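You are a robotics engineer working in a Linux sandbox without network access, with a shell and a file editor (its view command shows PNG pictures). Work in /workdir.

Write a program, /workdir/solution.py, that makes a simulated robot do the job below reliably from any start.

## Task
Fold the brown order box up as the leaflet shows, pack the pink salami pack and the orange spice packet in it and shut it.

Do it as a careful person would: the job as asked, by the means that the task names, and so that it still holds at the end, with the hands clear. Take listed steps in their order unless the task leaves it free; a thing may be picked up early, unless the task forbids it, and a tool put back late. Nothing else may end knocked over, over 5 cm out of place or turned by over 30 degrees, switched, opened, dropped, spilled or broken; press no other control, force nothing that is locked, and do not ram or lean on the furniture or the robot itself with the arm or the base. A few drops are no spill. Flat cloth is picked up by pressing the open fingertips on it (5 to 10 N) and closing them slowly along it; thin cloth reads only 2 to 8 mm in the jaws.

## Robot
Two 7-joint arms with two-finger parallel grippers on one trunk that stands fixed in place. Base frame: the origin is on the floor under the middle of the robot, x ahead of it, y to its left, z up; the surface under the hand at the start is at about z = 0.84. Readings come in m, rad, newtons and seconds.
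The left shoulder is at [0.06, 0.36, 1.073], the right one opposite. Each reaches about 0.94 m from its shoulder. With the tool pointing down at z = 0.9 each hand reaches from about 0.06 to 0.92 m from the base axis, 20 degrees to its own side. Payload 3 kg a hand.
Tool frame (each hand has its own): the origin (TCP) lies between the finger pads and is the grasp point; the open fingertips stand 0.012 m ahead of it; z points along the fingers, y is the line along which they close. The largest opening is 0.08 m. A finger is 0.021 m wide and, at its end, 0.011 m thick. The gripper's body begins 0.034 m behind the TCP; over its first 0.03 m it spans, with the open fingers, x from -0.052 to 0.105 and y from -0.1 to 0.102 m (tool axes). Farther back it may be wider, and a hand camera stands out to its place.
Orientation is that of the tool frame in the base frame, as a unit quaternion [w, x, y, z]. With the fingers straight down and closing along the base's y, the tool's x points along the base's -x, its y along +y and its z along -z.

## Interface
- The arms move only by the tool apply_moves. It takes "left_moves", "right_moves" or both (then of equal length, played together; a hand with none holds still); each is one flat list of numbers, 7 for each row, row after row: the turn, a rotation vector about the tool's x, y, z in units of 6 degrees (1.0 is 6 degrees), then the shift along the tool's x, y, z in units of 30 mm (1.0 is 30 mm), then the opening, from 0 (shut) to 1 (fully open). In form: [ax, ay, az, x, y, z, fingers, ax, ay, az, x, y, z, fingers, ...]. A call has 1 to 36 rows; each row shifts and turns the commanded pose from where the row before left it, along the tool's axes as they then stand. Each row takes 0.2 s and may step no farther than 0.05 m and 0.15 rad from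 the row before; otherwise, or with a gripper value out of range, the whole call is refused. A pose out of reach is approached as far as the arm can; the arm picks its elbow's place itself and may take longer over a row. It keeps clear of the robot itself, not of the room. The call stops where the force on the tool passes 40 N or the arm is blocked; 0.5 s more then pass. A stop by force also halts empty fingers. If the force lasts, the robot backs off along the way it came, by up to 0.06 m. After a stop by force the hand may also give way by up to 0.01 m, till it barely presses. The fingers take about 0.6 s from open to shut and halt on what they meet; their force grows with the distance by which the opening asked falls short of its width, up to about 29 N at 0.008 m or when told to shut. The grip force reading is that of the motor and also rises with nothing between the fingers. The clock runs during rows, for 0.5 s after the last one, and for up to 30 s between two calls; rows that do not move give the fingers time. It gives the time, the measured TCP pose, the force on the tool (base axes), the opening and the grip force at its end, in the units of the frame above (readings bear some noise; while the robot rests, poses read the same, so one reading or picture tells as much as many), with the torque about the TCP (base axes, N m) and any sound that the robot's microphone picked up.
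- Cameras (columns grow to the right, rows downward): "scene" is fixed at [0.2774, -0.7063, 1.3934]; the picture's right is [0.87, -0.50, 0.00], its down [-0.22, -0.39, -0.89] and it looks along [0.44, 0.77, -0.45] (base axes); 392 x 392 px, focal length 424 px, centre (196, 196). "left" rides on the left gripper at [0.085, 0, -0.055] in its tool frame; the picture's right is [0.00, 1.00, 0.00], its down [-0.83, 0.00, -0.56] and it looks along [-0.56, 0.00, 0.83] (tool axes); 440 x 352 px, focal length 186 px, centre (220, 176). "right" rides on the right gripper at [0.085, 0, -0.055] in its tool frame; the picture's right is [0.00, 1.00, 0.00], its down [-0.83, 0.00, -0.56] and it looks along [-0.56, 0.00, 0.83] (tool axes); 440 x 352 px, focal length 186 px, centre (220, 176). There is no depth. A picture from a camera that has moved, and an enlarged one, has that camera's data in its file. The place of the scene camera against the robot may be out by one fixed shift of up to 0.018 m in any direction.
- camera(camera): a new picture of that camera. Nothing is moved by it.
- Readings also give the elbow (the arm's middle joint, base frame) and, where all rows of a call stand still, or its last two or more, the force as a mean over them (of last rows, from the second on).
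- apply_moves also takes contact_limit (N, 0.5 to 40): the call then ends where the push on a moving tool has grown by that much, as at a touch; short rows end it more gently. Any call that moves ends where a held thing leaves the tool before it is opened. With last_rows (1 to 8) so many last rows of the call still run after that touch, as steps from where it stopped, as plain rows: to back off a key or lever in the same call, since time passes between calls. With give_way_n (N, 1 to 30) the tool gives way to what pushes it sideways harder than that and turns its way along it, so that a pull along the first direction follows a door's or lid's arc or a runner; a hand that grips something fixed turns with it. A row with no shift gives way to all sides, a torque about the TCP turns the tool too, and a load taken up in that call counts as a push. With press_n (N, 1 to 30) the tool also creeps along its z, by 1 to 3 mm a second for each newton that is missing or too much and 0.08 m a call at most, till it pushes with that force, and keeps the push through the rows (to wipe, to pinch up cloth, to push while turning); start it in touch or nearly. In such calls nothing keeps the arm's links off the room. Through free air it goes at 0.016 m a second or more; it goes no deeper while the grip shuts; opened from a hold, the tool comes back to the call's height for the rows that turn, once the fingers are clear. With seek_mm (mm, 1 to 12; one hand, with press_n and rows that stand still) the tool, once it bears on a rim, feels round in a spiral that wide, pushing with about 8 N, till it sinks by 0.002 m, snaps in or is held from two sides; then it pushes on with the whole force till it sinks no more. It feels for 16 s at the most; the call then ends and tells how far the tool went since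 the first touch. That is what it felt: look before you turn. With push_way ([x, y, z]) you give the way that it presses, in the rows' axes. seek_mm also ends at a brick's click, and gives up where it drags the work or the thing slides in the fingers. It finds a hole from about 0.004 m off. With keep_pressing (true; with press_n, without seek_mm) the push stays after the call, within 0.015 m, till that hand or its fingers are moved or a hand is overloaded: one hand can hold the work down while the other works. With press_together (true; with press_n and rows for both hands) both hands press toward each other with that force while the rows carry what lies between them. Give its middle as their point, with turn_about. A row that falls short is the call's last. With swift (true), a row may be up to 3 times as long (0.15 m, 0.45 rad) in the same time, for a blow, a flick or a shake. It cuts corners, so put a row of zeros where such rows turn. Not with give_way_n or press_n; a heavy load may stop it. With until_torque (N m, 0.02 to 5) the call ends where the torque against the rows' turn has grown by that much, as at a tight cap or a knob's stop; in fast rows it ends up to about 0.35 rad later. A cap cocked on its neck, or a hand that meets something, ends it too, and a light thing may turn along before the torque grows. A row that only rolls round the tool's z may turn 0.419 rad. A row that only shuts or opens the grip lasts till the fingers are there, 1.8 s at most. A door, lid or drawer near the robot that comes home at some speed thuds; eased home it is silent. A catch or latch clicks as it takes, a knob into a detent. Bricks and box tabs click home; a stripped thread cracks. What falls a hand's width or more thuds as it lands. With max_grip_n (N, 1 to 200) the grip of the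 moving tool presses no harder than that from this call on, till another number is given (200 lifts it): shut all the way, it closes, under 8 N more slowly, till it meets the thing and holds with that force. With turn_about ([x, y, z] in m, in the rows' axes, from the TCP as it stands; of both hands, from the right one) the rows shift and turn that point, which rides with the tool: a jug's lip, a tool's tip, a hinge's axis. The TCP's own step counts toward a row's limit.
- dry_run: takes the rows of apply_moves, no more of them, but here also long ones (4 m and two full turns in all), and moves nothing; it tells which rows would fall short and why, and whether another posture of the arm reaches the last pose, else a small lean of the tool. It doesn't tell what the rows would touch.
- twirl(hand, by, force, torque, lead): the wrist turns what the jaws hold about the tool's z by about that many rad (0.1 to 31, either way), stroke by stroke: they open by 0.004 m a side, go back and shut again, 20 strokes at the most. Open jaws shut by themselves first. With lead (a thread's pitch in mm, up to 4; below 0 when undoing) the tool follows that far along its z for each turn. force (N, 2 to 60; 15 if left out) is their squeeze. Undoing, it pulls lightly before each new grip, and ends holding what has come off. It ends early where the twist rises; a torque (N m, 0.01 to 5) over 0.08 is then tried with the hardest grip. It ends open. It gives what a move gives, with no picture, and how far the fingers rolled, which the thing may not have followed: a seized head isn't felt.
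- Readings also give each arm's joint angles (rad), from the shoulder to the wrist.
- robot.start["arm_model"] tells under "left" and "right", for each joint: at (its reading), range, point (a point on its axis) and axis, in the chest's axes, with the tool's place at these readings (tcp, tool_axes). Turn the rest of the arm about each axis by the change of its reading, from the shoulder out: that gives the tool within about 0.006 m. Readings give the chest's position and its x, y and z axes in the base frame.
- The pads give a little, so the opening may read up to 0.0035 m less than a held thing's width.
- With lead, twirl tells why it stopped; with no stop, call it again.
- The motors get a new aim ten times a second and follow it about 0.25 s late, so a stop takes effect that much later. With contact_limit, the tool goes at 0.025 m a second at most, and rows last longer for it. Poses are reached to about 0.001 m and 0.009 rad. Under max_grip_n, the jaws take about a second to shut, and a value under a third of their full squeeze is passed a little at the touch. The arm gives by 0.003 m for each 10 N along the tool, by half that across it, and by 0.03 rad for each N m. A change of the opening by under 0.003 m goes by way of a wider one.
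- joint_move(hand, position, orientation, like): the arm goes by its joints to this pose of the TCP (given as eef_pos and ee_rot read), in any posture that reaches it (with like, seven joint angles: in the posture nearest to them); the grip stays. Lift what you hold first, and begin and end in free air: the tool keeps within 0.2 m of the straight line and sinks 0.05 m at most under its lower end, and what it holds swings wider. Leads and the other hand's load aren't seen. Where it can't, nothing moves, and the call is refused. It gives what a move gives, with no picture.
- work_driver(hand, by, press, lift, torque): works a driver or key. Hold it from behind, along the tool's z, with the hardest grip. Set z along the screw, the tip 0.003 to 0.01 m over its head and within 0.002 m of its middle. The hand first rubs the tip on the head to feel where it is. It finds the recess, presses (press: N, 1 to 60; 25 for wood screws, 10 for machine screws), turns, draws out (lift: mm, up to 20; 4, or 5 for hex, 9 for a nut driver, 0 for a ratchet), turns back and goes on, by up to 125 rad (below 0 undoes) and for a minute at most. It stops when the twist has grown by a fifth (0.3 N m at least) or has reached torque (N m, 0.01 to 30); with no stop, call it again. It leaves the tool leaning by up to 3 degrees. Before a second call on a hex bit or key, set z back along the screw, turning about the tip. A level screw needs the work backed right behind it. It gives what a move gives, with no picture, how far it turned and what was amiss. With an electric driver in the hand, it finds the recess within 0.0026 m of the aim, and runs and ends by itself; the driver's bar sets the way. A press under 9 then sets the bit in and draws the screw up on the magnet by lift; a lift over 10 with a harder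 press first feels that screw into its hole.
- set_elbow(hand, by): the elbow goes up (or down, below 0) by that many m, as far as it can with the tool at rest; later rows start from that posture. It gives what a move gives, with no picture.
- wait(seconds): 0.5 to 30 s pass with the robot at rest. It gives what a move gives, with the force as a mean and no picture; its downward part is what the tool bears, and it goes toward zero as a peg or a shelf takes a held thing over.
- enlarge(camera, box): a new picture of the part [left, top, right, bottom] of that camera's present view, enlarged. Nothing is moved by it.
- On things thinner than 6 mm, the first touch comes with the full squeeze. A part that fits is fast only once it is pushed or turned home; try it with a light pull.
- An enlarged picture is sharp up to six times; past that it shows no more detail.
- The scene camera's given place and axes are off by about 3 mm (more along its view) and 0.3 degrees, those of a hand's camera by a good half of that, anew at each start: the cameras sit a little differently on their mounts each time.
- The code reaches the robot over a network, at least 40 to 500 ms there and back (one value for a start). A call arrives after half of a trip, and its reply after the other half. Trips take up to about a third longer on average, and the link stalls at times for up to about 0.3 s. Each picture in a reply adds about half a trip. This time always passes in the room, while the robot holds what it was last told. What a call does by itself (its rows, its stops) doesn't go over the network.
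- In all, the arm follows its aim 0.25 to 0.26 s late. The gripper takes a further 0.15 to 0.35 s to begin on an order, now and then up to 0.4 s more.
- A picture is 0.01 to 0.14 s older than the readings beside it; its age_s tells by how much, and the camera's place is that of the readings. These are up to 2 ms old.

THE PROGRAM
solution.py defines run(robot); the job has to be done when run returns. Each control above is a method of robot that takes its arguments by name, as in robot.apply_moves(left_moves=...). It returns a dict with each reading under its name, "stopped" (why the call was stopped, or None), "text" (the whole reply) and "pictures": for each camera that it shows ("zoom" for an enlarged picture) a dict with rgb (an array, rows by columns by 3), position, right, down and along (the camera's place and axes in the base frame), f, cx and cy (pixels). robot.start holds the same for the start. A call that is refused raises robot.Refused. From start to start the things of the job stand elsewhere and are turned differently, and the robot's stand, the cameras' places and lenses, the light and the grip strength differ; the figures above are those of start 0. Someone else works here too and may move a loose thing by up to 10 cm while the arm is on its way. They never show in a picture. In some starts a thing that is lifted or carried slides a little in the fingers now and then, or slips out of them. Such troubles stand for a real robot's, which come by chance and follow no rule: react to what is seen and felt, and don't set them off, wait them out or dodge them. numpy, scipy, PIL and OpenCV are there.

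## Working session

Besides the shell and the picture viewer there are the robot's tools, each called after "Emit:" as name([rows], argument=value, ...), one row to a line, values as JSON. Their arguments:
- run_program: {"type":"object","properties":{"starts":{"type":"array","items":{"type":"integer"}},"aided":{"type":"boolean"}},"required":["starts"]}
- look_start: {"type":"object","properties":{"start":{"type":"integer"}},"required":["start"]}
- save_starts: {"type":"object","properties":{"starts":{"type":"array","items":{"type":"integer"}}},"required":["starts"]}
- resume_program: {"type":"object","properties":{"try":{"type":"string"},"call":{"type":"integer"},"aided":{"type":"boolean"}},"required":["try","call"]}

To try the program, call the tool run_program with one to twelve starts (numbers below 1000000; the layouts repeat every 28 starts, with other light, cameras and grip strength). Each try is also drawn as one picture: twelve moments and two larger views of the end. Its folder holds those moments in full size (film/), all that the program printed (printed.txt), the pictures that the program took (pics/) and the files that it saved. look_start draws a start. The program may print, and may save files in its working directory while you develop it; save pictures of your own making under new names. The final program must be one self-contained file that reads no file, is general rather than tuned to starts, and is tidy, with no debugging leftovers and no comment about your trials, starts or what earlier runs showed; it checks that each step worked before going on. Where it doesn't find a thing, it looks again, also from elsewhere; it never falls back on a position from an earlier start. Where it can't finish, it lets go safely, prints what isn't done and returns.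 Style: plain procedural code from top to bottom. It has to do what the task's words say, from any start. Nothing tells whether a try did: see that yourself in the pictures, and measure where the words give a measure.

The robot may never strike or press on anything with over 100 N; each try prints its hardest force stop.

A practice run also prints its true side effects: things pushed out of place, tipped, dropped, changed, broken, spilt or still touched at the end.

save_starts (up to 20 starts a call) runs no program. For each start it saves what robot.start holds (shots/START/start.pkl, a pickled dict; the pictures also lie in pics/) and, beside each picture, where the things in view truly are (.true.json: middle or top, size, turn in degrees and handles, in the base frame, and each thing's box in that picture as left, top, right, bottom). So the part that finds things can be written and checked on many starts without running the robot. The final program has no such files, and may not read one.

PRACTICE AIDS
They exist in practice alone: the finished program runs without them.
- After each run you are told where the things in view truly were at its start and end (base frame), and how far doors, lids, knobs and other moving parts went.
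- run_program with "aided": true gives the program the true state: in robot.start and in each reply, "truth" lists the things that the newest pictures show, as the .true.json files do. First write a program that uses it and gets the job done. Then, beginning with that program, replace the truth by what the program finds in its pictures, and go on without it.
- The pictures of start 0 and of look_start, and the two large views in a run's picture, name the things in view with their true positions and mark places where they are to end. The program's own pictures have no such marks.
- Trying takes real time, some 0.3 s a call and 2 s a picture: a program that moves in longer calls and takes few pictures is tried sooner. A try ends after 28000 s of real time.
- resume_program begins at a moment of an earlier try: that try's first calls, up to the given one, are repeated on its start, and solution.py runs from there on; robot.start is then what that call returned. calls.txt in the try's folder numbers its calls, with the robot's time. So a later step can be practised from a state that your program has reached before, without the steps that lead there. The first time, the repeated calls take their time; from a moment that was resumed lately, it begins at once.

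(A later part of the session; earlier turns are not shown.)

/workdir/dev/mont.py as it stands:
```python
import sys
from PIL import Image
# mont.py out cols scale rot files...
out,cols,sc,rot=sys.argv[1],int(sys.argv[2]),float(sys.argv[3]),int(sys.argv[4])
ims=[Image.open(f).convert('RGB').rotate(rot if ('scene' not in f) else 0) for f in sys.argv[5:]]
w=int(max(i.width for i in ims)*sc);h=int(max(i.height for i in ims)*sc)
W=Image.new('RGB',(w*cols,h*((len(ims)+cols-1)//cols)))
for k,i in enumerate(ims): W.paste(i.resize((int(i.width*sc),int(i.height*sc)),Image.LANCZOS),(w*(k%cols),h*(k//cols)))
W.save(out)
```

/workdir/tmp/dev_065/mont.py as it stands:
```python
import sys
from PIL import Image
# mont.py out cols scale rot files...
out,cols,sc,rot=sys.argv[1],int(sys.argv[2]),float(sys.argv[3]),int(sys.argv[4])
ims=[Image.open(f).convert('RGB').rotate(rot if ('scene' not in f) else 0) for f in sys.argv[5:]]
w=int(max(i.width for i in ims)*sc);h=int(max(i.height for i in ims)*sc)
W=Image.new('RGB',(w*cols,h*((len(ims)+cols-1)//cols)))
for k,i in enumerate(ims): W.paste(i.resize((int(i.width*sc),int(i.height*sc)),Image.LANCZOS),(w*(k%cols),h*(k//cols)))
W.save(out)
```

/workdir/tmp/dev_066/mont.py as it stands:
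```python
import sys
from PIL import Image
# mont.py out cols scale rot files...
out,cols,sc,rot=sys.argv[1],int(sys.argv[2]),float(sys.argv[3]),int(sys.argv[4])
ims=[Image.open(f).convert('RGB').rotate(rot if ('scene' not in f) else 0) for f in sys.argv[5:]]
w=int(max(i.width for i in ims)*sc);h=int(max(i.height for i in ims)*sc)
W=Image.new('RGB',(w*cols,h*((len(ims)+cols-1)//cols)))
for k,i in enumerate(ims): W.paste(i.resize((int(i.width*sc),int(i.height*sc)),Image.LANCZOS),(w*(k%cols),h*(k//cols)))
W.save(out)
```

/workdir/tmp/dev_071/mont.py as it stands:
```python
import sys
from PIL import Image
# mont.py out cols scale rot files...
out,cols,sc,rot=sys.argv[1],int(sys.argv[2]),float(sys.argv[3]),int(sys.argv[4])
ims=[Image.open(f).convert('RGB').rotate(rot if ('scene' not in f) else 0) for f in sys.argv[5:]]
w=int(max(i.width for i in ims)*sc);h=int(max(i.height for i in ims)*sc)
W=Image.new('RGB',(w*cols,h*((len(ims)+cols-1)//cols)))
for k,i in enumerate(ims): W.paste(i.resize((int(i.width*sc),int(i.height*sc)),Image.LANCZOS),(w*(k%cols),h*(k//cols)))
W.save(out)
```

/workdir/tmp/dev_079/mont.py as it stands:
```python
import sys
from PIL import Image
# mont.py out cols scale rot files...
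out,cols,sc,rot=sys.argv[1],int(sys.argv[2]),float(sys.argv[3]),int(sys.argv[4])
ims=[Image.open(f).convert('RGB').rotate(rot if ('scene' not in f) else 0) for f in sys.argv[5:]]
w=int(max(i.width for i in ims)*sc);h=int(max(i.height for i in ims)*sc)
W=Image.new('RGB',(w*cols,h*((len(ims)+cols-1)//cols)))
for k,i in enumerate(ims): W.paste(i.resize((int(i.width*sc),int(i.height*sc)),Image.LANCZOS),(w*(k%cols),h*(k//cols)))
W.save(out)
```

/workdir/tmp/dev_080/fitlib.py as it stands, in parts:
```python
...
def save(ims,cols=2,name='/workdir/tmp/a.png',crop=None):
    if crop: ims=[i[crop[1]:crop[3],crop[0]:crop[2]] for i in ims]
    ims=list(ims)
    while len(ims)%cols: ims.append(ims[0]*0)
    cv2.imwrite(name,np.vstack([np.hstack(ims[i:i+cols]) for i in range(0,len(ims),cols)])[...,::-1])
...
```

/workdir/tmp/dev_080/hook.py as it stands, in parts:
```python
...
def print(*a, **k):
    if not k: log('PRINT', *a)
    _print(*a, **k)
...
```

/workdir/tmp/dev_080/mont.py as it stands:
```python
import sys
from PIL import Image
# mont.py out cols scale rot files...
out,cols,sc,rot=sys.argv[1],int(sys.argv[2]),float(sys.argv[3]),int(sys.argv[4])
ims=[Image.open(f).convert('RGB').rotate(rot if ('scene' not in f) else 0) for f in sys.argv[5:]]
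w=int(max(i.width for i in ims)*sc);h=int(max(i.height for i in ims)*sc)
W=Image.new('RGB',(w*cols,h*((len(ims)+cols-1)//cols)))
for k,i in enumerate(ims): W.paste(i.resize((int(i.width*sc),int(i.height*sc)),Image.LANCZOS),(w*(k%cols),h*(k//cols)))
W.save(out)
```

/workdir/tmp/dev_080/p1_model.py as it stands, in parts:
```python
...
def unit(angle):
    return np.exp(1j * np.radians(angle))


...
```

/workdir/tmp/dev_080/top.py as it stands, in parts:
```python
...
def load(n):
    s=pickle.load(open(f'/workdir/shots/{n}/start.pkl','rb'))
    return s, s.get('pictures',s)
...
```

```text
truly, at the end (base frame, m): brown order box left wall top middle [0.417, 0.583, 0.903], turned to 89.5 degrees (shut 90.0, open 0.0); brown order box right wall top middle [0.416, 0.412, 0.903], turned to 88.1 degrees (shut 90.0, open 0.0); brown order box left outer wall middle [0.417, 0.586, 0.872], turned to 89.5 degrees (shut 90.0, open 0.0); brown order box left inner wall middle [0.417, 0.579, 0.873], turned to 89.8 degrees (shut 90.0, open 0.0); brown order box right outer wall middle [0.415, 0.409, 0.872], turned to 89.5 degrees (shut 90.0, open 0.0); brown order box right inner wall middle [0.416, 0.416, 0.873], turned to 91.3 degrees (shut 90.0, open 0.0); brown order box lid middle [0.418, 0.497, 0.9], turned to 93.5 degrees (shut 90.0, open 0.0); brown order box back wall middle [0.463, 0.497, 0.872], turned to 89.5 degrees (shut 90.0, open 0.0); brown order box front wall middle [0.37, 0.498, 0.872], turned to 91.1 degrees (shut 90.0, open 0.0); small steel tray middle [0.619, 0.264, 0.846], turned -40.0 degrees; measuring jug middle [0.622, 0.948, 0.912], turned -45.0 degrees; order box leaflet middle [0.737, 0.503, 0.973], turned -45.0 degrees; washing-up liquid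 middle [0.523, 1.075, 0.952], turned -45.0 degrees
truly, parts that move: brown order box right inner wall turns from 90 (shut) to 0 (open) degrees: -0 at the start, -0 to 110.7 on the way, 91.3 at the end; brown order box right wall top turns from 90 (shut) to 0 (open) degrees: -0 at the start, -0 to 97.2 on the way, 88.1 at the end; brown order box right outer wall turns from 90 (shut) to 0 (open) degrees: -0 at the start, -0.2 to 90.5 on the way, 89.5 at the end; brown order box right front ear turns from 90 (shut) to 0 (open) degrees: -0 at the start, -34.3 to 166.2 on the way, 89.4 at the end; brown order box right back ear turns from 90 (shut) to 0 (open) degrees: 0 at the start, -1.2 to 155.8 on the way, 89.4 at the end; brown order box right lid wing turns from 90 (shut) to 0 (open) degrees: 0 at the start, -0.5 to 172 on the way, 91.3 at the end; brown order box front wall turns from 90 (shut) to 0 (open) degrees: 0 at the start, 0 to 151.3 on the way, 91.1 at the end; brown order box back wall turns from 90 (shut) to 0 (open) degrees: -0 at the start, -0 to 137.2 on the way, 89.5 at the end
The box is folded, packed and shut.

start 97: the program ran to its end; ended at 884 s after 429 calls; force stops 0; side effects: none; picture: runs/082_start97/film.png
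truly, at the start (base frame, m): brown order box middle [0.748, 0.149, 0.841], turned 36.0 degrees; pink salami pack middle [0.669, -0.279, 0.853], turned 97.0 degrees; brown order box inside top [0.746, 0.152, 0.843], turned 36.0 degrees; orange spice packet middle [0.587, -0.279, 0.852], turned 88.0 degrees; brown order box left lid wing middle [0.579, 0.214, 0.841], turned to 0.0 degrees (shut 90.0, open 0.0); brown order box left back ear middle [0.619, 0.149, 0.841], turned to 0.0 degrees (shut 90.0, open 0.0); brown order box lid middle [0.659, 0.273, 0.841], turned to -0.0 degrees (shut 90.0, open 0.0); brown order box back wall middle [0.703, 0.212, 0.841], turned to -0.0 degrees (shut 90.0, open 0.0); brown order box tuck flap middle [0.617, 0.331, 0.841], turned to -0.0 degrees (shut 90.0, open 0.0); brown order box left outer wall middle [0.651, 0.079, 0.841], turned to -0.0 degrees (shut 90.0, open 0.0); brown order box left wall top middle [0.624, 0.06, 0.841], turned to -0.0 degrees (shut 90.0, open 0.0); brown order box left inner wall middle [0.597, 0.04, 0.841], turned to -0.0 degrees (shut 90.0, open 0.0); small steel tray middle [0.629, -0.282, 0.846], turned 93.0 degrees; brown order box right lid wing middle [0.739, 0.33, 0.841], turned to 0.0 degrees (shut 90.0, open 0.0); brown order box left front ear middle [0.707, 0.026, 0.841], turned to -0.0 degrees (shut 90.0, open 0.0); brown order box right back ear middle [0.789, 0.272, 0.841], turned to 0.0 degrees (shut 90.0, open 0.0)
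truly, at the end (base frame, m): brown order box middle [0.591, 0.181, 0.841], turned -90.0 degrees; brown order box left wall top middle [0.591, 0.266, 0.902], turned to 91.5 degrees (shut 90.0, open 0.0); brown order box right wall top middle [0.59, 0.096, 0.902], turned to 90.6 degrees (shut 90.0, open 0.0); brown order box left outer wall middle [0.591, 0.269, 0.872], turned to 89.5 degrees (shut 90.0, open 0.0); brown order box left inner wall middle [0.591, 0.262, 0.873], turned to 87.8 degrees (shut 90.0, open 0.0); brown order box right outer wall middle [0.59, 0.092, 0.872], turned to 89.5 degrees (shut 90.0, open 0.0); brown order box right inner wall middle [0.59, 0.099, 0.873], turned to 88.7 degrees (shut 90.0, open 0.0); brown order box lid middle [0.592, 0.181, 0.9], turned to 92.3 degrees (shut 90.0, open 0.0); brown order box back wall middle [0.637, 0.181, 0.872], turned to 90.6 degrees (shut 90.0, open 0.0); brown order box front wall middle [0.544, 0.181, 0.872], turned to 89.8 degrees (shut 90.0, open 0.0); small steel tray middle [0.629, -0.282, 0.846], turned 93.0 degrees; order box leaflet middle [0.875, -0.199, 0.973], turned -90.0 degrees
truly, parts that move: brown order box left lid wing turns from 90 (shut) to 0 (open) degrees: 0 at the start, -0.3 to 172 on the way, 91.2 at the end; brown order box left back ear turns from 90 (shut) to 0 (open) degrees: 0 at the start, -2.7 to 162.9 on the way, 89.3 at the end; brown order box lid turns from 90 (shut) to 0 (open) degrees: -0 at the start, -95.9 to 92.3 on the way, 92.3 at the end; brown order box back wall turns from 90 (shut) to 0 (open) degrees: -0 at the start, -0 to 137.8 on the way, 90.6 at the end; brown order box tuck flap turns from 90 (shut) to 0 (open) degrees: -0 at the start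, -5.1 to 108.9 on the way, 87.2 at the end; brown order box left outer wall turns from 90 (shut) to 0 (open) degrees: -0 at the start, -1.4 to 90.4 on the way, 89.5 at the end; brown order box left wall top turns from 90 (shut) to 0 (open) degrees: -0 at the start, -0 to 93.7 on the way, 91.5 at the end; brown order box left inner wall turns from 90 (shut) to 0 (open) degrees: -0 at the start, -0 to 110.1 on the way, 87.8 at the end
The box is folded, packed and shut.

start 109: the program ran to its end; ended at 859 s after 454 calls; force stops 0; side effects: none; picture: runs/082_start109/film.png
truly, at the start (base frame, m): brown order box middle [0.739, 0.231, 0.841], turned 35.0 degrees; pink salami pack middle [0.662, -0.193, 0.853], turned 143.0 degrees; brown order box inside top [0.737, 0.234, 0.843], turned 35.0 degrees; orange spice packet middle [0.605, -0.251, 0.852], turned 134.0 degrees; brown order box left inner wall middle [0.586, 0.125, 0.841], turned to -0.0 degrees (shut 90.0, open 0.0); brown order box left back ear middle [0.61, 0.233, 0.841], turned to 0.0 degrees (shut 90.0, open 0.0); brown order box left lid wing middle [0.571, 0.3, 0.841], turned to 0.0 degrees (shut 90.0, open 0.0); brown order box left wall top middle [0.613, 0.144, 0.841], turned to -0.0 degrees (shut 90.0, open 0.0); small steel tray middle [0.636, -0.223, 0.846], turned 139.0 degrees; brown order box left outer wall middle [0.641, 0.163, 0.841], turned to -0.0 degrees (shut 90.0, open 0.0); brown order box left front ear middle [0.695, 0.109, 0.841], turned to -0.0 degrees (shut 90.0, open 0.0); brown order box back wall middle [0.695, 0.294, 0.841], turned to -0.0 degrees (shut 90.0, open 0.0); brown order box lid middle [0.653, 0.356, 0.841], turned to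 -0.0 degrees (shut 90.0, open 0.0); brown order box tuck flap middle [0.612, 0.415, 0.841], turned to -0.0 degrees (shut 90.0, open 0.0); order box leaflet middle [0.877, -0.165, 0.973], turned -90.0 degrees; brown order box front wall middle [0.783, 0.168, 0.841], turned to 0.0 degrees (shut 90.0, open 0.0)
truly, at the end (base frame, m): brown order box left wall top middle [0.583, 0.267, 0.903], turned to 88.2 degrees (shut 90.0, open 0.0); brown order box right wall top middle [0.583, 0.097, 0.903], turned to 88.6 degrees (shut 90.0, open 0.0); brown order box left outer wall middle [0.583, 0.27, 0.872], turned to 89.5 degrees (shut 90.0, open 0.0); brown order box left inner wall middle [0.583, 0.263, 0.873], turned to 91.1 degrees (shut 90.0, open 0.0); brown order box right outer wall middle [0.583, 0.093, 0.872], turned to 89.5 degrees (shut 90.0, open 0.0); brown order box right inner wall middle [0.583, 0.1, 0.873], turned to 90.7 degrees (shut 90.0, open 0.0); brown order box lid middle [0.584, 0.182, 0.9], turned to 92.3 degrees (shut 90.0, open 0.0); brown order box back wall middle [0.629, 0.182, 0.872], turned to 90.6 degrees (shut 90.0, open 0.0); brown order box front wall middle [0.536, 0.182, 0.872], turned to 89.9 degrees (shut 90.0, open 0.0); small steel tray middle [0.636, -0.223, 0.846], turned 139.0 degrees; order box leaflet middle [0.877, -0.165, 0.973], turned -90.0 degrees
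truly, parts that move: brown order box left inner wall turns from 90 (shut) to 0 (open) degrees: -0 at the start, -0 to 110.4 on the way, 91.1 at the end; brown order box left back ear turns from 90 (shut) to 0 (open) degrees: 0 at the start, -2.9 to 158.9 on the way, 89.4 at the end; brown order box left lid wing turns from 90 (shut) to 0 (open) degrees: 0 at the start, -0.8 to 172 on the way, 90.5 at the end; brown order box left wall top turns from 90 (shut) to 0 (open) degrees: -0 at the start, -0.1 to 92 on the way, 88.2 at the end; brown order box left outer wall turns from 90 (shut) to 0 (open) degrees: -0 at the start, -1.4 to 90.4 on the way, 89.5 at the end; brown order box left front ear turns from 90 (shut) to 0 (open) degrees: -0 at the start, -29.8 to 170.9 on the way, 89.4 at the end; brown order box back wall turns from 90 (shut) to 0 (open) degrees: -0 at the start, -0 to 137.9 on the way, 90.6 at the end; brown order box lid turns from 90 (shut) to 0 (open) degrees: -0 at the start, -94.2 to 92.4 on the way, 92.3 at the end
pack_spice: the fingers did not get down beside the spice packet
The box is folded, packed and shut.

start 106: the program ran to its end; ended at 807 s after 415 calls; force stops 0; side effects: none; picture: runs/082_start106/film.png
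truly, at the start (base frame, m): brown order box middle [0.664, 0.378, 0.841], turned -57.0 degrees; pink salami pack middle [0.636, 0.019, 0.853], turned -169.0 degrees; brown order box inside top [0.668, 0.381, 0.843], turned -57.0 degrees; orange spice packet middle [0.641, -0.063, 0.852], turned -178.0 degrees; brown order box left front ear middle [0.544, 0.425, 0.841], turned to -0.0 degrees (shut 90.0, open 0.0); small steel tray middle [0.641, -0.02, 0.846], turned -173.0 degrees; brown order box left inner wall middle [0.563, 0.534, 0.841], turned to -0.0 degrees (shut 90.0, open 0.0); brown order box left wall top middle [0.581, 0.507, 0.841], turned to -0.0 degrees (shut 90.0, open 0.0); brown order box left outer wall middle [0.599, 0.478, 0.841], turned to -0.0 degrees (shut 90.0, open 0.0); brown order box front wall middle [0.6, 0.337, 0.841], turned to 0.0 degrees (shut 90.0, open 0.0); brown order box left back ear middle [0.67, 0.508, 0.841], turned to 0.0 degrees (shut 90.0, open 0.0); brown order box right front ear middle [0.659, 0.249, 0.841], turned to -0.0 degrees (shut 90.0, open 0.0); order box leaflet middle [0.863, -0.054, 0.973], turned -93.0 degrees
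truly, at the end (base frame, m): brown order box middle [0.578, 0.223, 0.841], turned -88.0 degrees; brown order box left wall top middle [0.575, 0.308, 0.903], turned to 89.3 degrees (shut 90.0, open 0.0); brown order box right wall top middle [0.582, 0.138, 0.903], turned to 88.6 degrees (shut 90.0, open 0.0); brown order box left outer wall middle [0.575, 0.312, 0.872], turned to 89.5 degrees (shut 90.0, open 0.0); brown order box right outer wall middle [0.582, 0.135, 0.872], turned to 89.5 degrees (shut 90.0, open 0.0); brown order box left inner wall middle [0.575, 0.305, 0.873], turned to 90.0 degrees (shut 90.0, open 0.0); brown order box right inner wall middle [0.581, 0.142, 0.873], turned to 90.7 degrees (shut 90.0, open 0.0); small steel tray middle [0.641, -0.02, 0.846], turned -173.0 degrees; brown order box lid middle [0.581, 0.223, 0.9], turned to 93.6 degrees (shut 90.0, open 0.0); brown order box back wall middle [0.625, 0.225, 0.872], turned to 89.3 degrees (shut 90.0, open 0.0); brown order box front wall middle [0.532, 0.221, 0.872], turned to 91.2 degrees (shut 90.0, open 0.0); order box leaflet middle [0.863, -0.054, 0.973], turned -93.0 degrees
truly, parts that move: brown order box left front ear turns from 90 (shut) to 0 (open) degrees: -0 at the start, -30.2 to 164 on the way, 89.4 at the end; brown order box left inner wall turns from 90 (shut) to 0 (open) degrees: -0 at the start, -0 to 110.9 on the way, 90 at the end; brown order box left wall top turns from 90 (shut) to 0 (open) degrees: -0 at the start, -0 to 92.4 on the way, 89.3 at the end; brown order box left outer wall turns from 90 (shut) to 0 (open) degrees: -0 at the start, -1.4 to 90.4 on the way, 89.5 at the end; brown order box front wall turns from 90 (shut) to 0 (open) degrees: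 0 at the start, -0.2 to 150.4 on the way, 91.2 at the end; brown order box left back ear turns from 90 (shut) to 0 (open) degrees: 0 at the start, -2.9 to 162.5 on the way, 89.4 at the end; brown order box right front ear turns from 90 (shut) to 0 (open) degrees: -0 at the start, -30.3 to 166.4 on the way, 89.3 at the end; brown order box back wall turns from 90 (shut) to 0 (open) degrees: -0 at the start, -0 to 138 on the way, 89.3 at the end
The box is folded, packed and shut.
```

View /workdir/runs/082_start99/film.png

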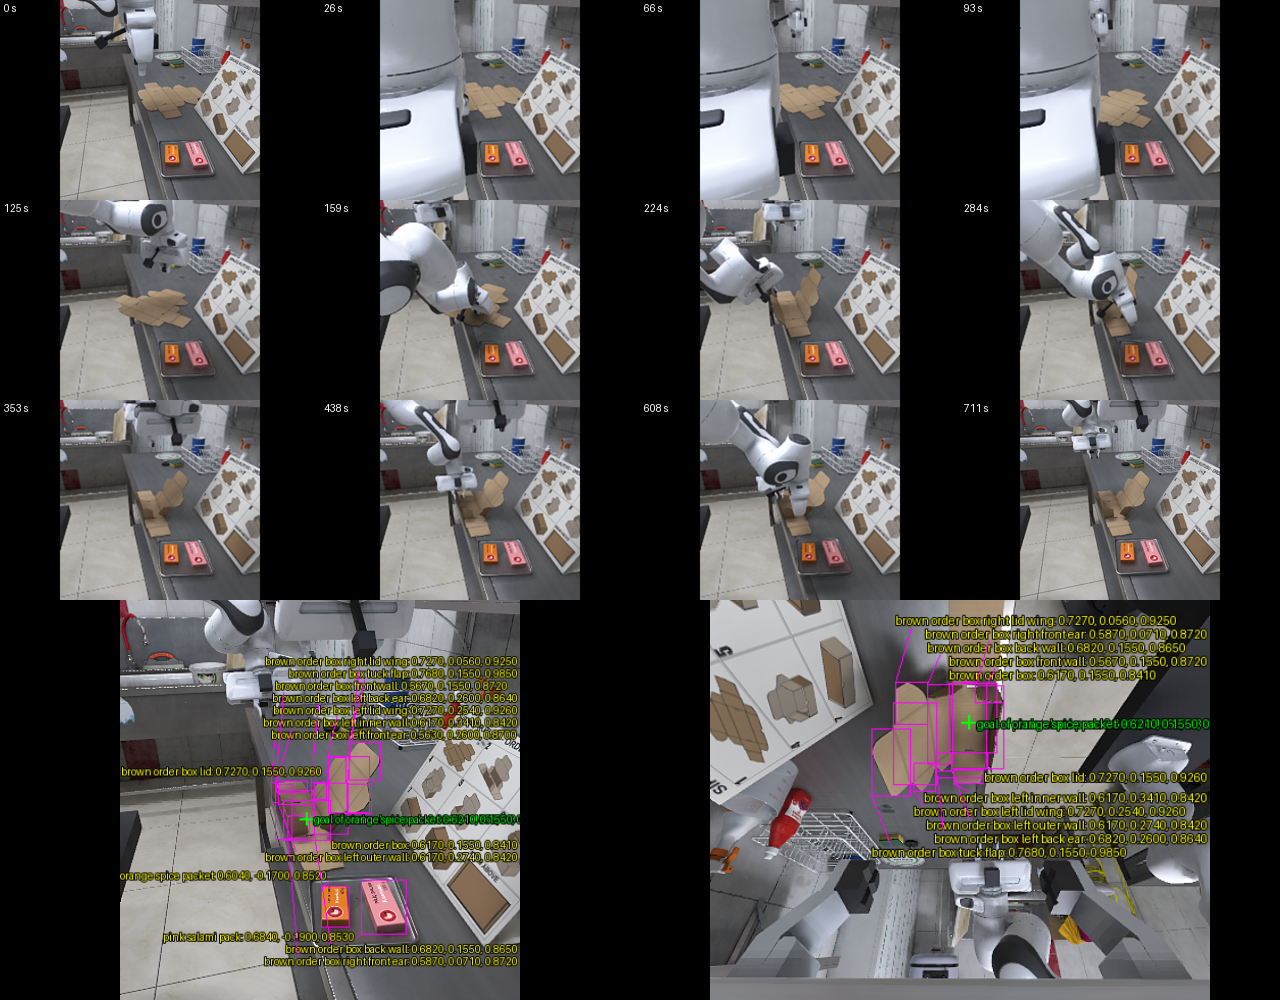

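```bash
cd /workdir; ls runs/082_start99 runs/082_start99/pics | grep -v json | tr '\n' ' '; echo; grep -n "def inset" -A8 dev/p4_steps.py; grep -n "def work_place" -A18 dev/p4_steps.py; grep -n "def lift_edge" -A22 dev/p4_steps.py; grep -v "apply_moves$\|camera$\|joint_move$" runs/082_start99/calls.txt | head
```

```text
runs/082_start99: calls.txt film film.png pics printed.txt solution.py  runs/082_start99/pics: 000_left.png 000_right.png 000_scene.png 001_left.png 002_right.png 006_left.png 029_right.png 033_left.png 041_left.png 049_left.png 057_left.png 061_right.png 063_right.png 065_right.png 070_left.png 073_left.png 075_left.png 084_left.png 101_left.png 122_left.png 126_right.png 141_left.png 143_right.png 158_left.png 160_right.png 168_right.png 182_right.png 202_right.png 210_left.png 213_right.png 220_right.png 235_right.png 254_right.png 263_left.png 265_right.png 272_right.png 285_right.png 305_right.png 313_left.png 315_right.png 322_right.png 336_right.png 356_right.png 364_left.png 366_right.png 373_right.png 386_right.png 405_right.png 
239:def inset(u, v):
240-    """How far a place of the box frame lies in from the counter's edge."""
241-    return (put([u, v, 0], np.eye(3), spot=(0, 0, 0))[0] @ rot_z(scene['bearing']))[0] - scene['edge']
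242-
243-
244-def raise_back_wall(robot):
245-    if 'back wall folded' not in done:
246-        fold_back_wall(robot)
247-    for _ in range(2):
21:def work_place(tray_room, worker=None):
22-    """Where the box is worked on, square to the counter.
23-
24-    On a slanting counter it is turned square to the robot for a given hand's work: close to edge and tray
25-    for the right hand, which else falls short, and farther in for the left one, which else is cramped.
26-    """
27-    if not (worker and slanting()):
28-        return counter_goal(np.clip(578 - scene['edge'], 58, 80), work_line(tray_room), -90)
29-    corner = 88 * sin(scene['bearing']) + 46 * cos(scene['bearing'])
30-    inward, along = (corner - 6, 230) if worker == RIGHT else (corner + 46, 305)
31-    return counter_goal(inward, scene['tray'][1] + along, -90 - scene['bearing'])
32-
33-
34-def crowding(points, ahead=0, beside=0):
35-    """How far points on the counter come into the room of the tray or, with some margins, of the leaflet."""
36-    points = points * unit(-scene['bearing'])
37-    tray = 125 - np.abs(points - complex(*scene['tray']))
38-    leaflet = np.minimum(points.real + ahead - scene['leaflet'][0], scene['leaflet'][1] + beside - points.imag) + 10
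39-    return np.maximum(0, np.maximum(tray, leaflet))
148:def lift_edge(robot, hand, force, way, arc, axis, stages):
149-    """Lift a flat flap by pushing against its edge while rising along `arc`, a function of the angle."""
150-    push_till_felt(robot, hand, force, way)
151-    for first, last in zip(stages, stages[1:]):
152-        angles = np.linspace(first, last, int((last - first) / 2.3) + 2)[1:]
153-        push(robot, hand, force, turned((first + 5) * np.array(axis)) @ way,
154-             *[shifted(hand, arc(angle) - arc(first)) for angle in angles])
155-
156-
157-def lift_lid_end(robot):
158-    """Bend the back wall up a little, so that a finger gets under the far end of the lid."""
159-    edge, way = np.array([-100, 181.8, 0]), np.array([0.33, -0.944, 0])
160-
161-    def arc(angle):
162-        return np.array([0, 135.4 * cos(angle), 135.4 * sin(angle)])
163-
164-    def finger(point):
165-        return put(point, tool(199), NARROW, (0, -FLANK, 12))
166-
167-    move(robot, LEFT, finger(edge - 10 * way + 60 * UP), finger(edge - 10 * way + 7 * UP), step=40)
168-    sink_to(robot, LEFT, finger(edge - 10 * way + UP))
169-    lift_edge(robot, LEFT, 8, way, arc, (1, 0, 0), (0, 14, 42))
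170-    low = edge + arc(12) - arc(0)
```

```bash
cd /workdir; P=runs/082_start99/pics; python3 dev/mont.py tmp/m.png 3 1 0 $P/168_right.png $P/182_right.png $P/202_right.png $P/235_right.png $P/254_right.png $P/405_right.png; sed -n '150,182p' runs/082_start99/calls.txt | tr '\n' ';'; ls runs/082_start99/film; ls -d runs/*_start15 runs/*_start43 runs/*_start71
```

```text
150 310.1 s apply_moves;151 311.1 s apply_moves;152 312.0 s apply_moves;153 312.8 s apply_moves;154 313.7 s apply_moves;155 314.5 s apply_moves;156 316.8 s apply_moves;157 318.6 s apply_moves;158 320.7 s apply_moves;159 322.9 s apply_moves;160 324.2 s apply_moves;161 325.1 s apply_moves;162 327.1 s apply_moves;163 332.0 s apply_moves;164 334.2 s apply_moves;165 337.3 s apply_moves;166 340.4 s apply_moves;167 340.5 s camera;168 342.5 s apply_moves;169 343.3 s apply_moves;170 344.8 s apply_moves;171 345.6 s apply_moves;172 346.9 s apply_moves;173 350.0 s apply_moves;174 351.4 s apply_moves;175 351.6 s camera;176 352.7 s apply_moves;177 352.9 s camera;178 357.1 s apply_moves;179 358.5 s apply_moves;180 359.8 s apply_moves;181 360.6 s apply_moves;182 362.9 s apply_moves;00_0s.png
01_26s.png
02_66s.png
03_93s.png
04_125s.png
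05_159s.png
06_224s.png
07_284s.png
08_353s.png
09_438s.png
10_608s.png
11_711s.png
runs/067_start15
runs/069_start15
runs/072_start43
runs/073_start71
```

View /workdir/tmp/m.png

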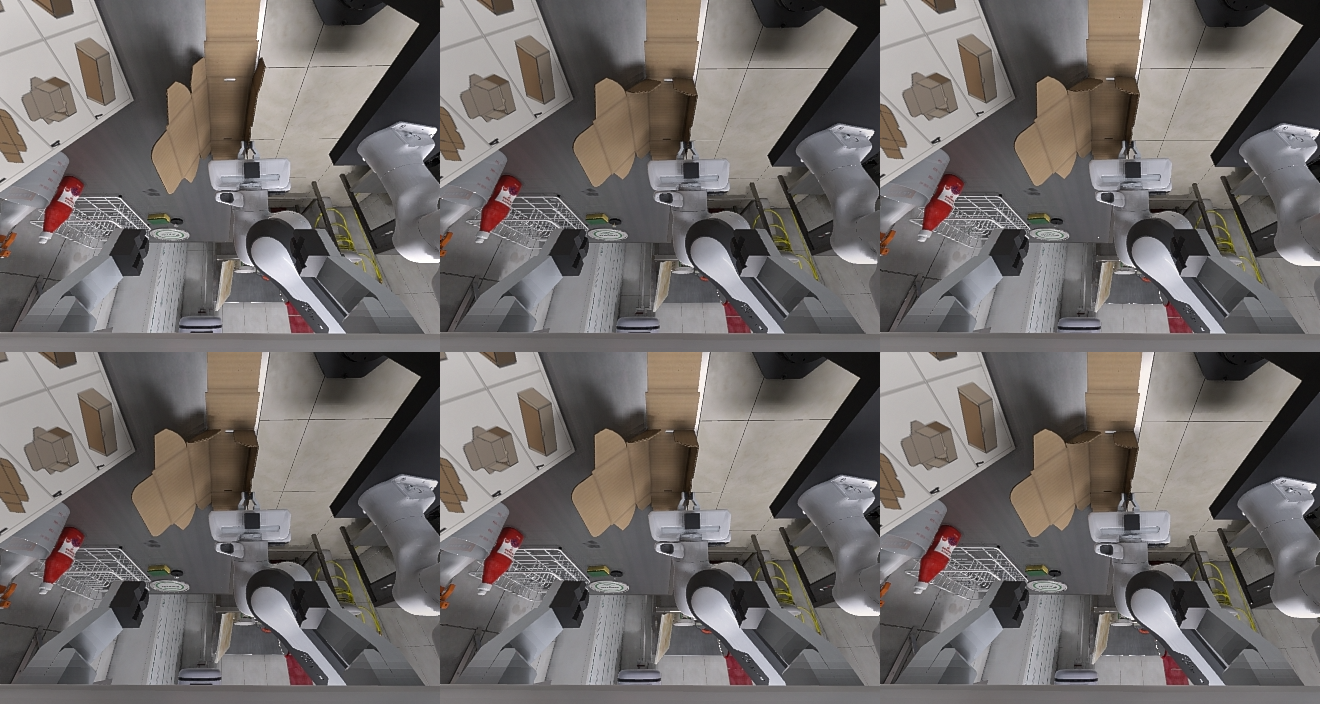

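```bash
cd /workdir; python3 - <<'E'
from PIL import Image
import glob
fs=sorted(glob.glob('runs/082_start99/film/*.png'))
ims=[Image.open(f).convert('RGB') for f in fs]; print(ims[0].size)
W,H=ims[0].size
sel=[0,3,4,5,6,7,8,9,11]
out=Image.new('RGB',(3*440,3*360))
for k,i in enumerate(sel):
    out.paste(ims[i].crop((int(W*.3),int(H*.5),int(W*.85),int(H*.95))).resize((440,360),Image.LANCZOS),(k%3*440,k//3*360))
out.save('tmp/m.png')
E
cat shots/15/pics/000_scene.true.json | python3 -c "
import json,sys
t=json.load(sys.stdin); t=t['things'] if isinstance(t,dict) else t
for x in t:
    if 'tray' in x['name'] or 'salami' in x['name']: print(x)"; grep -n "lift_side\|sink_to\|lift_edge" runs/073_start71/log.txt | sed -n '1,30p' | cut -c1-120
```

```text
(640, 400)
{'name': 'pink salami pack', 'centre': [0.697, -0.204, 0.853], 'size': [0.11, 0.048, 0.018], 'yaw': 84.0, 'tilt': 0, 'foot_top_z': [0.844, 0.862]}
{'name': 'small steel tray', 'centre': [0.657, -0.197, 0.846], 'size': [0.17, 0.17, 0.012], 'yaw': 80.0, 'tilt': 0, 'foot_top_z': [0.84, 0.852], 'box': [250, 243, 290, 285]}
82: 85 lift_edge:843 L -104,195,1.7 F-2,5,0 w2.0 q-0.1,0.5,0.1,2.0,-0.1,0.7,-0.4 | 
83: 86 lift_edge:846 L -104,190,34.4 F-4,6,1 w2.4 q-0.1,0.4,0.1,2.0,-0.1,0.7,-0.4 | 
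84: 87 lift_edge:846 L -104,159,92.8 F-2,4,0 w2.6 q-0.0,0.3,0.1,2.1,-0.0,0.8,-0.4 | 
160: 164 lift_side:1054 R 235,-24,60.5 F0,0,-0 w3.2 q0.6,0.4,-0.1,2.0,0.0,0.8,0.5 | 
161: 165 lift_side:1055 R 237,-24,8.6 F-0,0,0 w3.2 q0.6,0.4,-0.1,2.0,0.0,0.6,0.5 | 
162: 166 lift_side:1056 R 237,-24,3.4 F-1,0,0 w3.2 q0.6,0.5,-0.1,2.0,0.0,0.6,0.5 | 
163: 167 lift_side:1056 R 237,-24,1.3 F-1,-0,0 w3.2 q0.5,0.5,-0.1,2.0,0.1,0.6,0.4 | 
164: 168 lift_edge:843 R 227,-23,0.7 F3,0,-0 w2.0 q0.6,0.5,-0.1,2.0,0.1,0.7,0.5 | 
165: 169 lift_edge:843 R 226,-23,0.6 F6,0,-0 w2.3 q0.6,0.5,-0.1,2.0,0.1,0.7,0.5 | 
166: 170 lift_edge:846 R 224,-23,19.7 F6,1,0 w2.1 q0.6,0.4,-0.1,2.0,0.0,0.7,0.5 | 
167: 171 lift_edge:846 R 216,-24,39.7 F5,2,2 w2.5 q0.6,0.4,-0.1,2.0,0.0,0.7,0.5 | 
168: 172 lift_edge:846 R 201,-23,54.0 F3,1,0 w2.4 q0.6,0.4,-0.1,2.0,0.0,0.8,0.5 | 
169: 173 lift_side:1058 R 217,-24,33.7 F6,-1,4 w2.6 q0.6,0.4,-0.1,2.0,0.0,0.7,0.5 | 
170: 174 lift_side:1059 R 230,-23,33.0 F-0,-0,0 w3.3 q0.6,0.4,-0.1,2.0,0.0,0.7,0.5 | 
249: 252 lift_side:1054 L -235,-24,56.5 F0,0,-0 w2.9 q0.0,0.2,-0.1,2.3,0.0,0.7,-0.0 | 
250: 253 lift_side:1055 L -237,-23,5.6 F-0,-1,0 w2.9 q0.0,0.3,-0.1,2.3,0.0,0.5,-0.0 | 
251: 254 lift_side:1056 L -236,-25,2.4 F1,-0,0 w2.9 q0.0,0.3,-0.0,2.3,0.0,0.5,-0.1 | 
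252: 255 lift_side:1056 L -238,-25,2.3 F0,0,0 w2.9 q0.0,0.3,-0.0,2.3,0.0,0.5,-0.1 | 
253: 256 lift_side:1056 L -237,-24,2.1 F-1,0,-0 w2.9 q0.0,0.3,-0.0,2.3,0.0,0.5,-0.1 | 
254: 257 lift_side:1056 L -237,-25,1.6 F-0,1,-0 w2.9 q0.0,0.3,-0.0,2.3,0.0,0.5,-0.1 | 
255: 258 lift_edge:843 L -225,-24,1.8 F-2,0,0 w2.3 q0.0,0.3,-0.0,2.3,0.0,0.5,-0.0 | 
256: 259 lift_edge:843 L -225,-24,1.9 F-6,0,-0 w2.2 q0.0,0.3,-0.0,2.3,0.0,0.5,-0.0 | 
257: 260 lift_edge:846 L -222,-24,20.1 F-5,-0,0 w2.5 q0.0,0.3,-0.0,2.3,0.0,0.6,-0.0 | 
258: 261 lift_edge:846 L -215,-24,40.8 F-5,1,1 w2.7 q0.1,0.2,-0.0,2.3,0.0,0.6,0.0 | 
259: 262 lift_edge:846 L -199,-24,53.7 F-3,-2,2 w2.8 q0.1,0.2,-0.0,2.3,0.0,0.7,0.0 | 
260: 263 lift_side:1058 L -216,-23,33.3 F-7,-0,2 w2.2 q0.0,0.2,-0.0,2.3,0.0,0.6,0.0 | 
261: 264 lift_side:1059 L -229,-26,32.1 F0,0,0 w2.9 q0.0,0.2,-0.0,2.3,0.0,0.6,-0.0 | 
```

View /workdir/tmp/m.png

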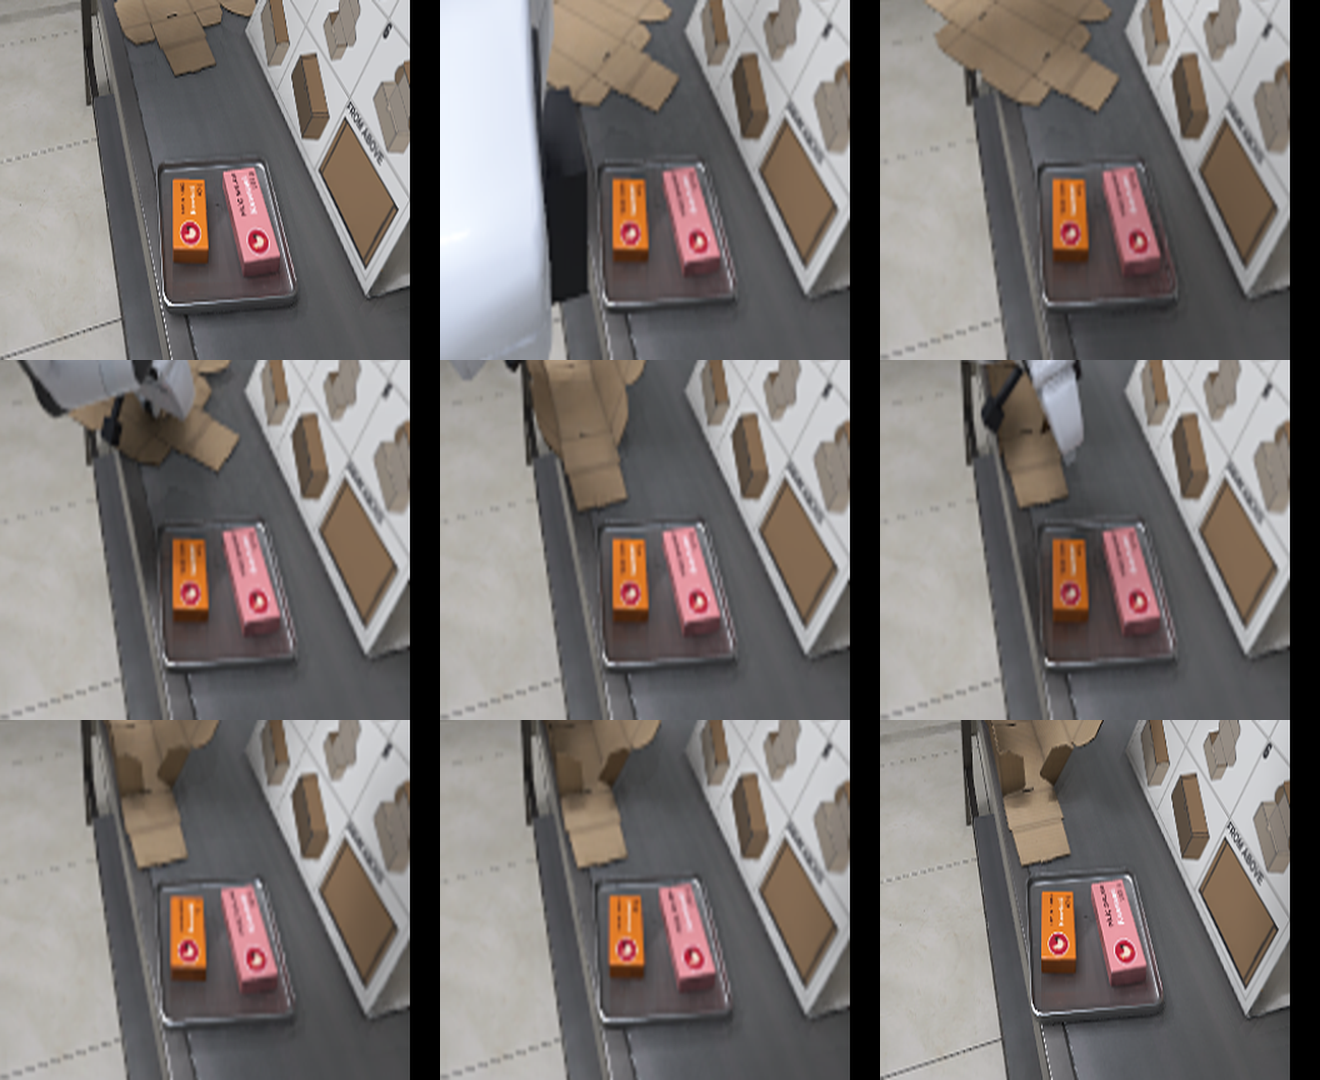

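```bash
cd /workdir; cat > dev/t_room.py <<'E'
exec(open('/workdir/dev/fitlib.py').read())
import json,re
rows=[]
for lay in range(28):
    T={}
    for k in range(lay,1200,28):
        for f in glob.glob(f'/workdir/shots/{k}/pics/*.true.json'):
            tt=json.load(open(f)); T.update({t['name']:t for t in (tt['things'] if isinstance(tt,dict) else tt)})
    fs=sorted(f for k in range(lay,1200,28) for f in glob.glob(f'/workdir/runs/0[67][0-9]_start{k}/at_build_right_side.pkl'))
    if not fs or 'small steel tray' not in T: print(lay,'nodata',len(fs),list(T)[:3]); continue
    D=pickle.load(open(fs[-1],'rb'))
    if lay==0: print(D.keys())
    sc,st=D['scene'],D['state']
    t=T['small steel tray']; c=complex(*t['centre'][:2])*1000
    pts=np.array([complex(u,v) for u in np.arange(224,330,1.) for v in (-34.5,-24,-13.5)])
    w=complex(st['x'],st['y'])+pts*unit(st['yaw']); l=(w-c)*unit(-t['yaw'])
    ins=np.maximum(abs(l.real),abs(l.imag))<85
    print(lay,fs[-1].split('/')[-2],'edge %.0f'%sc['edge'],'tray',np.round(sc['tray']),'true',t['centre'][:2],t['yaw'],'box %.0f %.0f'%(st['x'],st['y']),'dy %.0f'%(st['y']-sc['tray'][1]),'rim u',pts[ins].real.min() if ins.any() else None)
E
python3 dev/t_room.py; grep -n "340\|work_line(\|work_place(" dev/p*.py
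```

```text
dict_keys(['state', 'scene', 'aim', 'done', 'sounds', 'reading', 'n', 'fits'])
0 079_start56 edge 503 tray [642. -79.] true [0.643, -0.075] 94.0 box 576 268 dy 347 rim u 264.0
1 079_start225 edge 505 tray [ 630. -241.] true [0.619, 0.264] -40.0 box 427 495 dy 736 rim u None
2 079_start58 edge 502 tray [ 655. -167.] true [0.661, -0.165] -88.0 box 585 181 dy 348 rim u None
3 079_start59 edge 503 tray [616. -93.] true [0.625, -0.087] -180.0 box 576 249 dy 343 rim u 251.0
4 079_start60 edge 504 tray [ 647. -329.] true [0.643, -0.344] -9.0 box 586 175 dy 504 rim u None
5 079_start61 edge 502 tray [ 643. -228.] true [0.639, -0.231] -45.0 box 580 179 dy 407 rim u None
6 073_start62 edge 553 tray [ 687. -128.] true [0.687, -0.124] -102.0 box 614 214 dy 342 rim u None
7 079_start63 edge 553 tray [717. -82.] true [0.717, -0.073] -98.0 box 612 265 dy 347 rim u None
8 073_start92 edge 503 tray [644. -83.] true [0.645, -0.077] 46.0 box 574 260 dy 343 rim u 300.0
9 073_start65 edge 502 tray [ 645. -147.] true [0.648, -0.14] -113.0 box 581 197 dy 343 rim u None
10 079_start66 edge 553 tray [ 678. -215.] true [0.674, -0.223] -13.0 box 614 127 dy 342 rim u 311.0
11 nodata 5 ['brown order box', 'pink salami pack', 'brown order box inside']
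12 079_start68 edge 502 tray [ 648. -155.] true [0.65, -0.156] 75.0 box 577 189 dy 344 rim u None
13 079_start69 edge 503 tray [ 632. -269.] true [0.629, -0.282] 93.0 box 580 180 dy 449 rim u None
14 072_start42 edge 503 tray [ 640. -162.] true [0.639, -0.165] -26.0 box 581 179 dy 341 rim u 310.0
15 073_start71 edge 552 tray [ 651. -193.] true [0.657, -0.197] 80.0 box 611 151 dy 344 rim u 251.0
16 071_start44 edge 554 tray [ 693. -292.] true [0.695, -0.299] -155.0 box 617 127 dy 419 rim u None
17 077_start17 edge 553 tray [ 679. -147.] true [0.678, -0.142] -49.0 box 612 194 dy 341 rim u 296.0
18 072_start46 edge 502 tray [ 643. -165.] true [0.652, -0.164] 158.0 box 579 182 dy 347 rim u None
19 073_start47 edge 503 tray [ 638. -144.] true [0.64, -0.147] 85.0 box 578 196 dy 341 rim u 285.0
20 073_start48 edge 503 tray [ 659. -220.] true [0.665, -0.228] 77.0 box 580 180 dy 399 rim u None
21 073_start77 edge 503 tray [636. -67.] true [0.634, -0.059] 22.0 box 578 281 dy 349 rim u 278.0
22 071_start50 edge 504 tray [630. -30.] true [0.641, -0.02] -173.0 box 572 318 dy 348 rim u 262.0
23 077_start23 edge 603 tray [ 752. -250.] true [0.757, -0.254] 179.0 box 665 92 dy 342 rim u None
24 073_start52 edge 503 tray [ 637. -118.] true [0.639, -0.113] 64.0 box 576 227 dy 345 rim u 301.0
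25 073_start53 edge 502 tray [ 632. -218.] true [0.636, -0.223] 139.0 box 580 179 dy 398 rim u None
26 071_start54 edge 503 tray [644. -86.] true [0.645, -0.079] -4.0 box 576 259 dy 345 rim u 289.0
27 073_start55 edge 503 tray [ 657. -160.] true [0.657, -0.16] -104.0 box 580 179 dy 340 rim u None
dev/p4_steps.py:9:def work_line(tray_room):
dev/p4_steps.py:21:def work_place(tray_room, worker=None):
dev/p4_steps.py:28:        return counter_goal(np.clip(578 - scene['edge'], 58, 80), work_line(tray_room), -90)
dev/p4_steps.py:114:        goal = counter_goal(62, work_line(320), yaw)
dev/p4_steps.py:227:    return counter_goal(53 + 104 * sin(turn), work_line(340) + 5, -90 - turn)
dev/p4_steps.py:232:    carry(robot, LEFT, counter_goal(60, work_line(340) + 25, (state['yaw'] - scene['bearing'] - 90) / 2))
dev/p4_steps.py:279:    carry(robot, RIGHT, work_place(340, LEFT))
dev/p4_steps.py:326:        carry(robot, hand, work_place(240, -hand))
dev/p4_steps.py:514:    goal = work_place(240, RIGHT)
dev/p4_steps.py:544:            carry(robot, side, work_place(240, worker))
```

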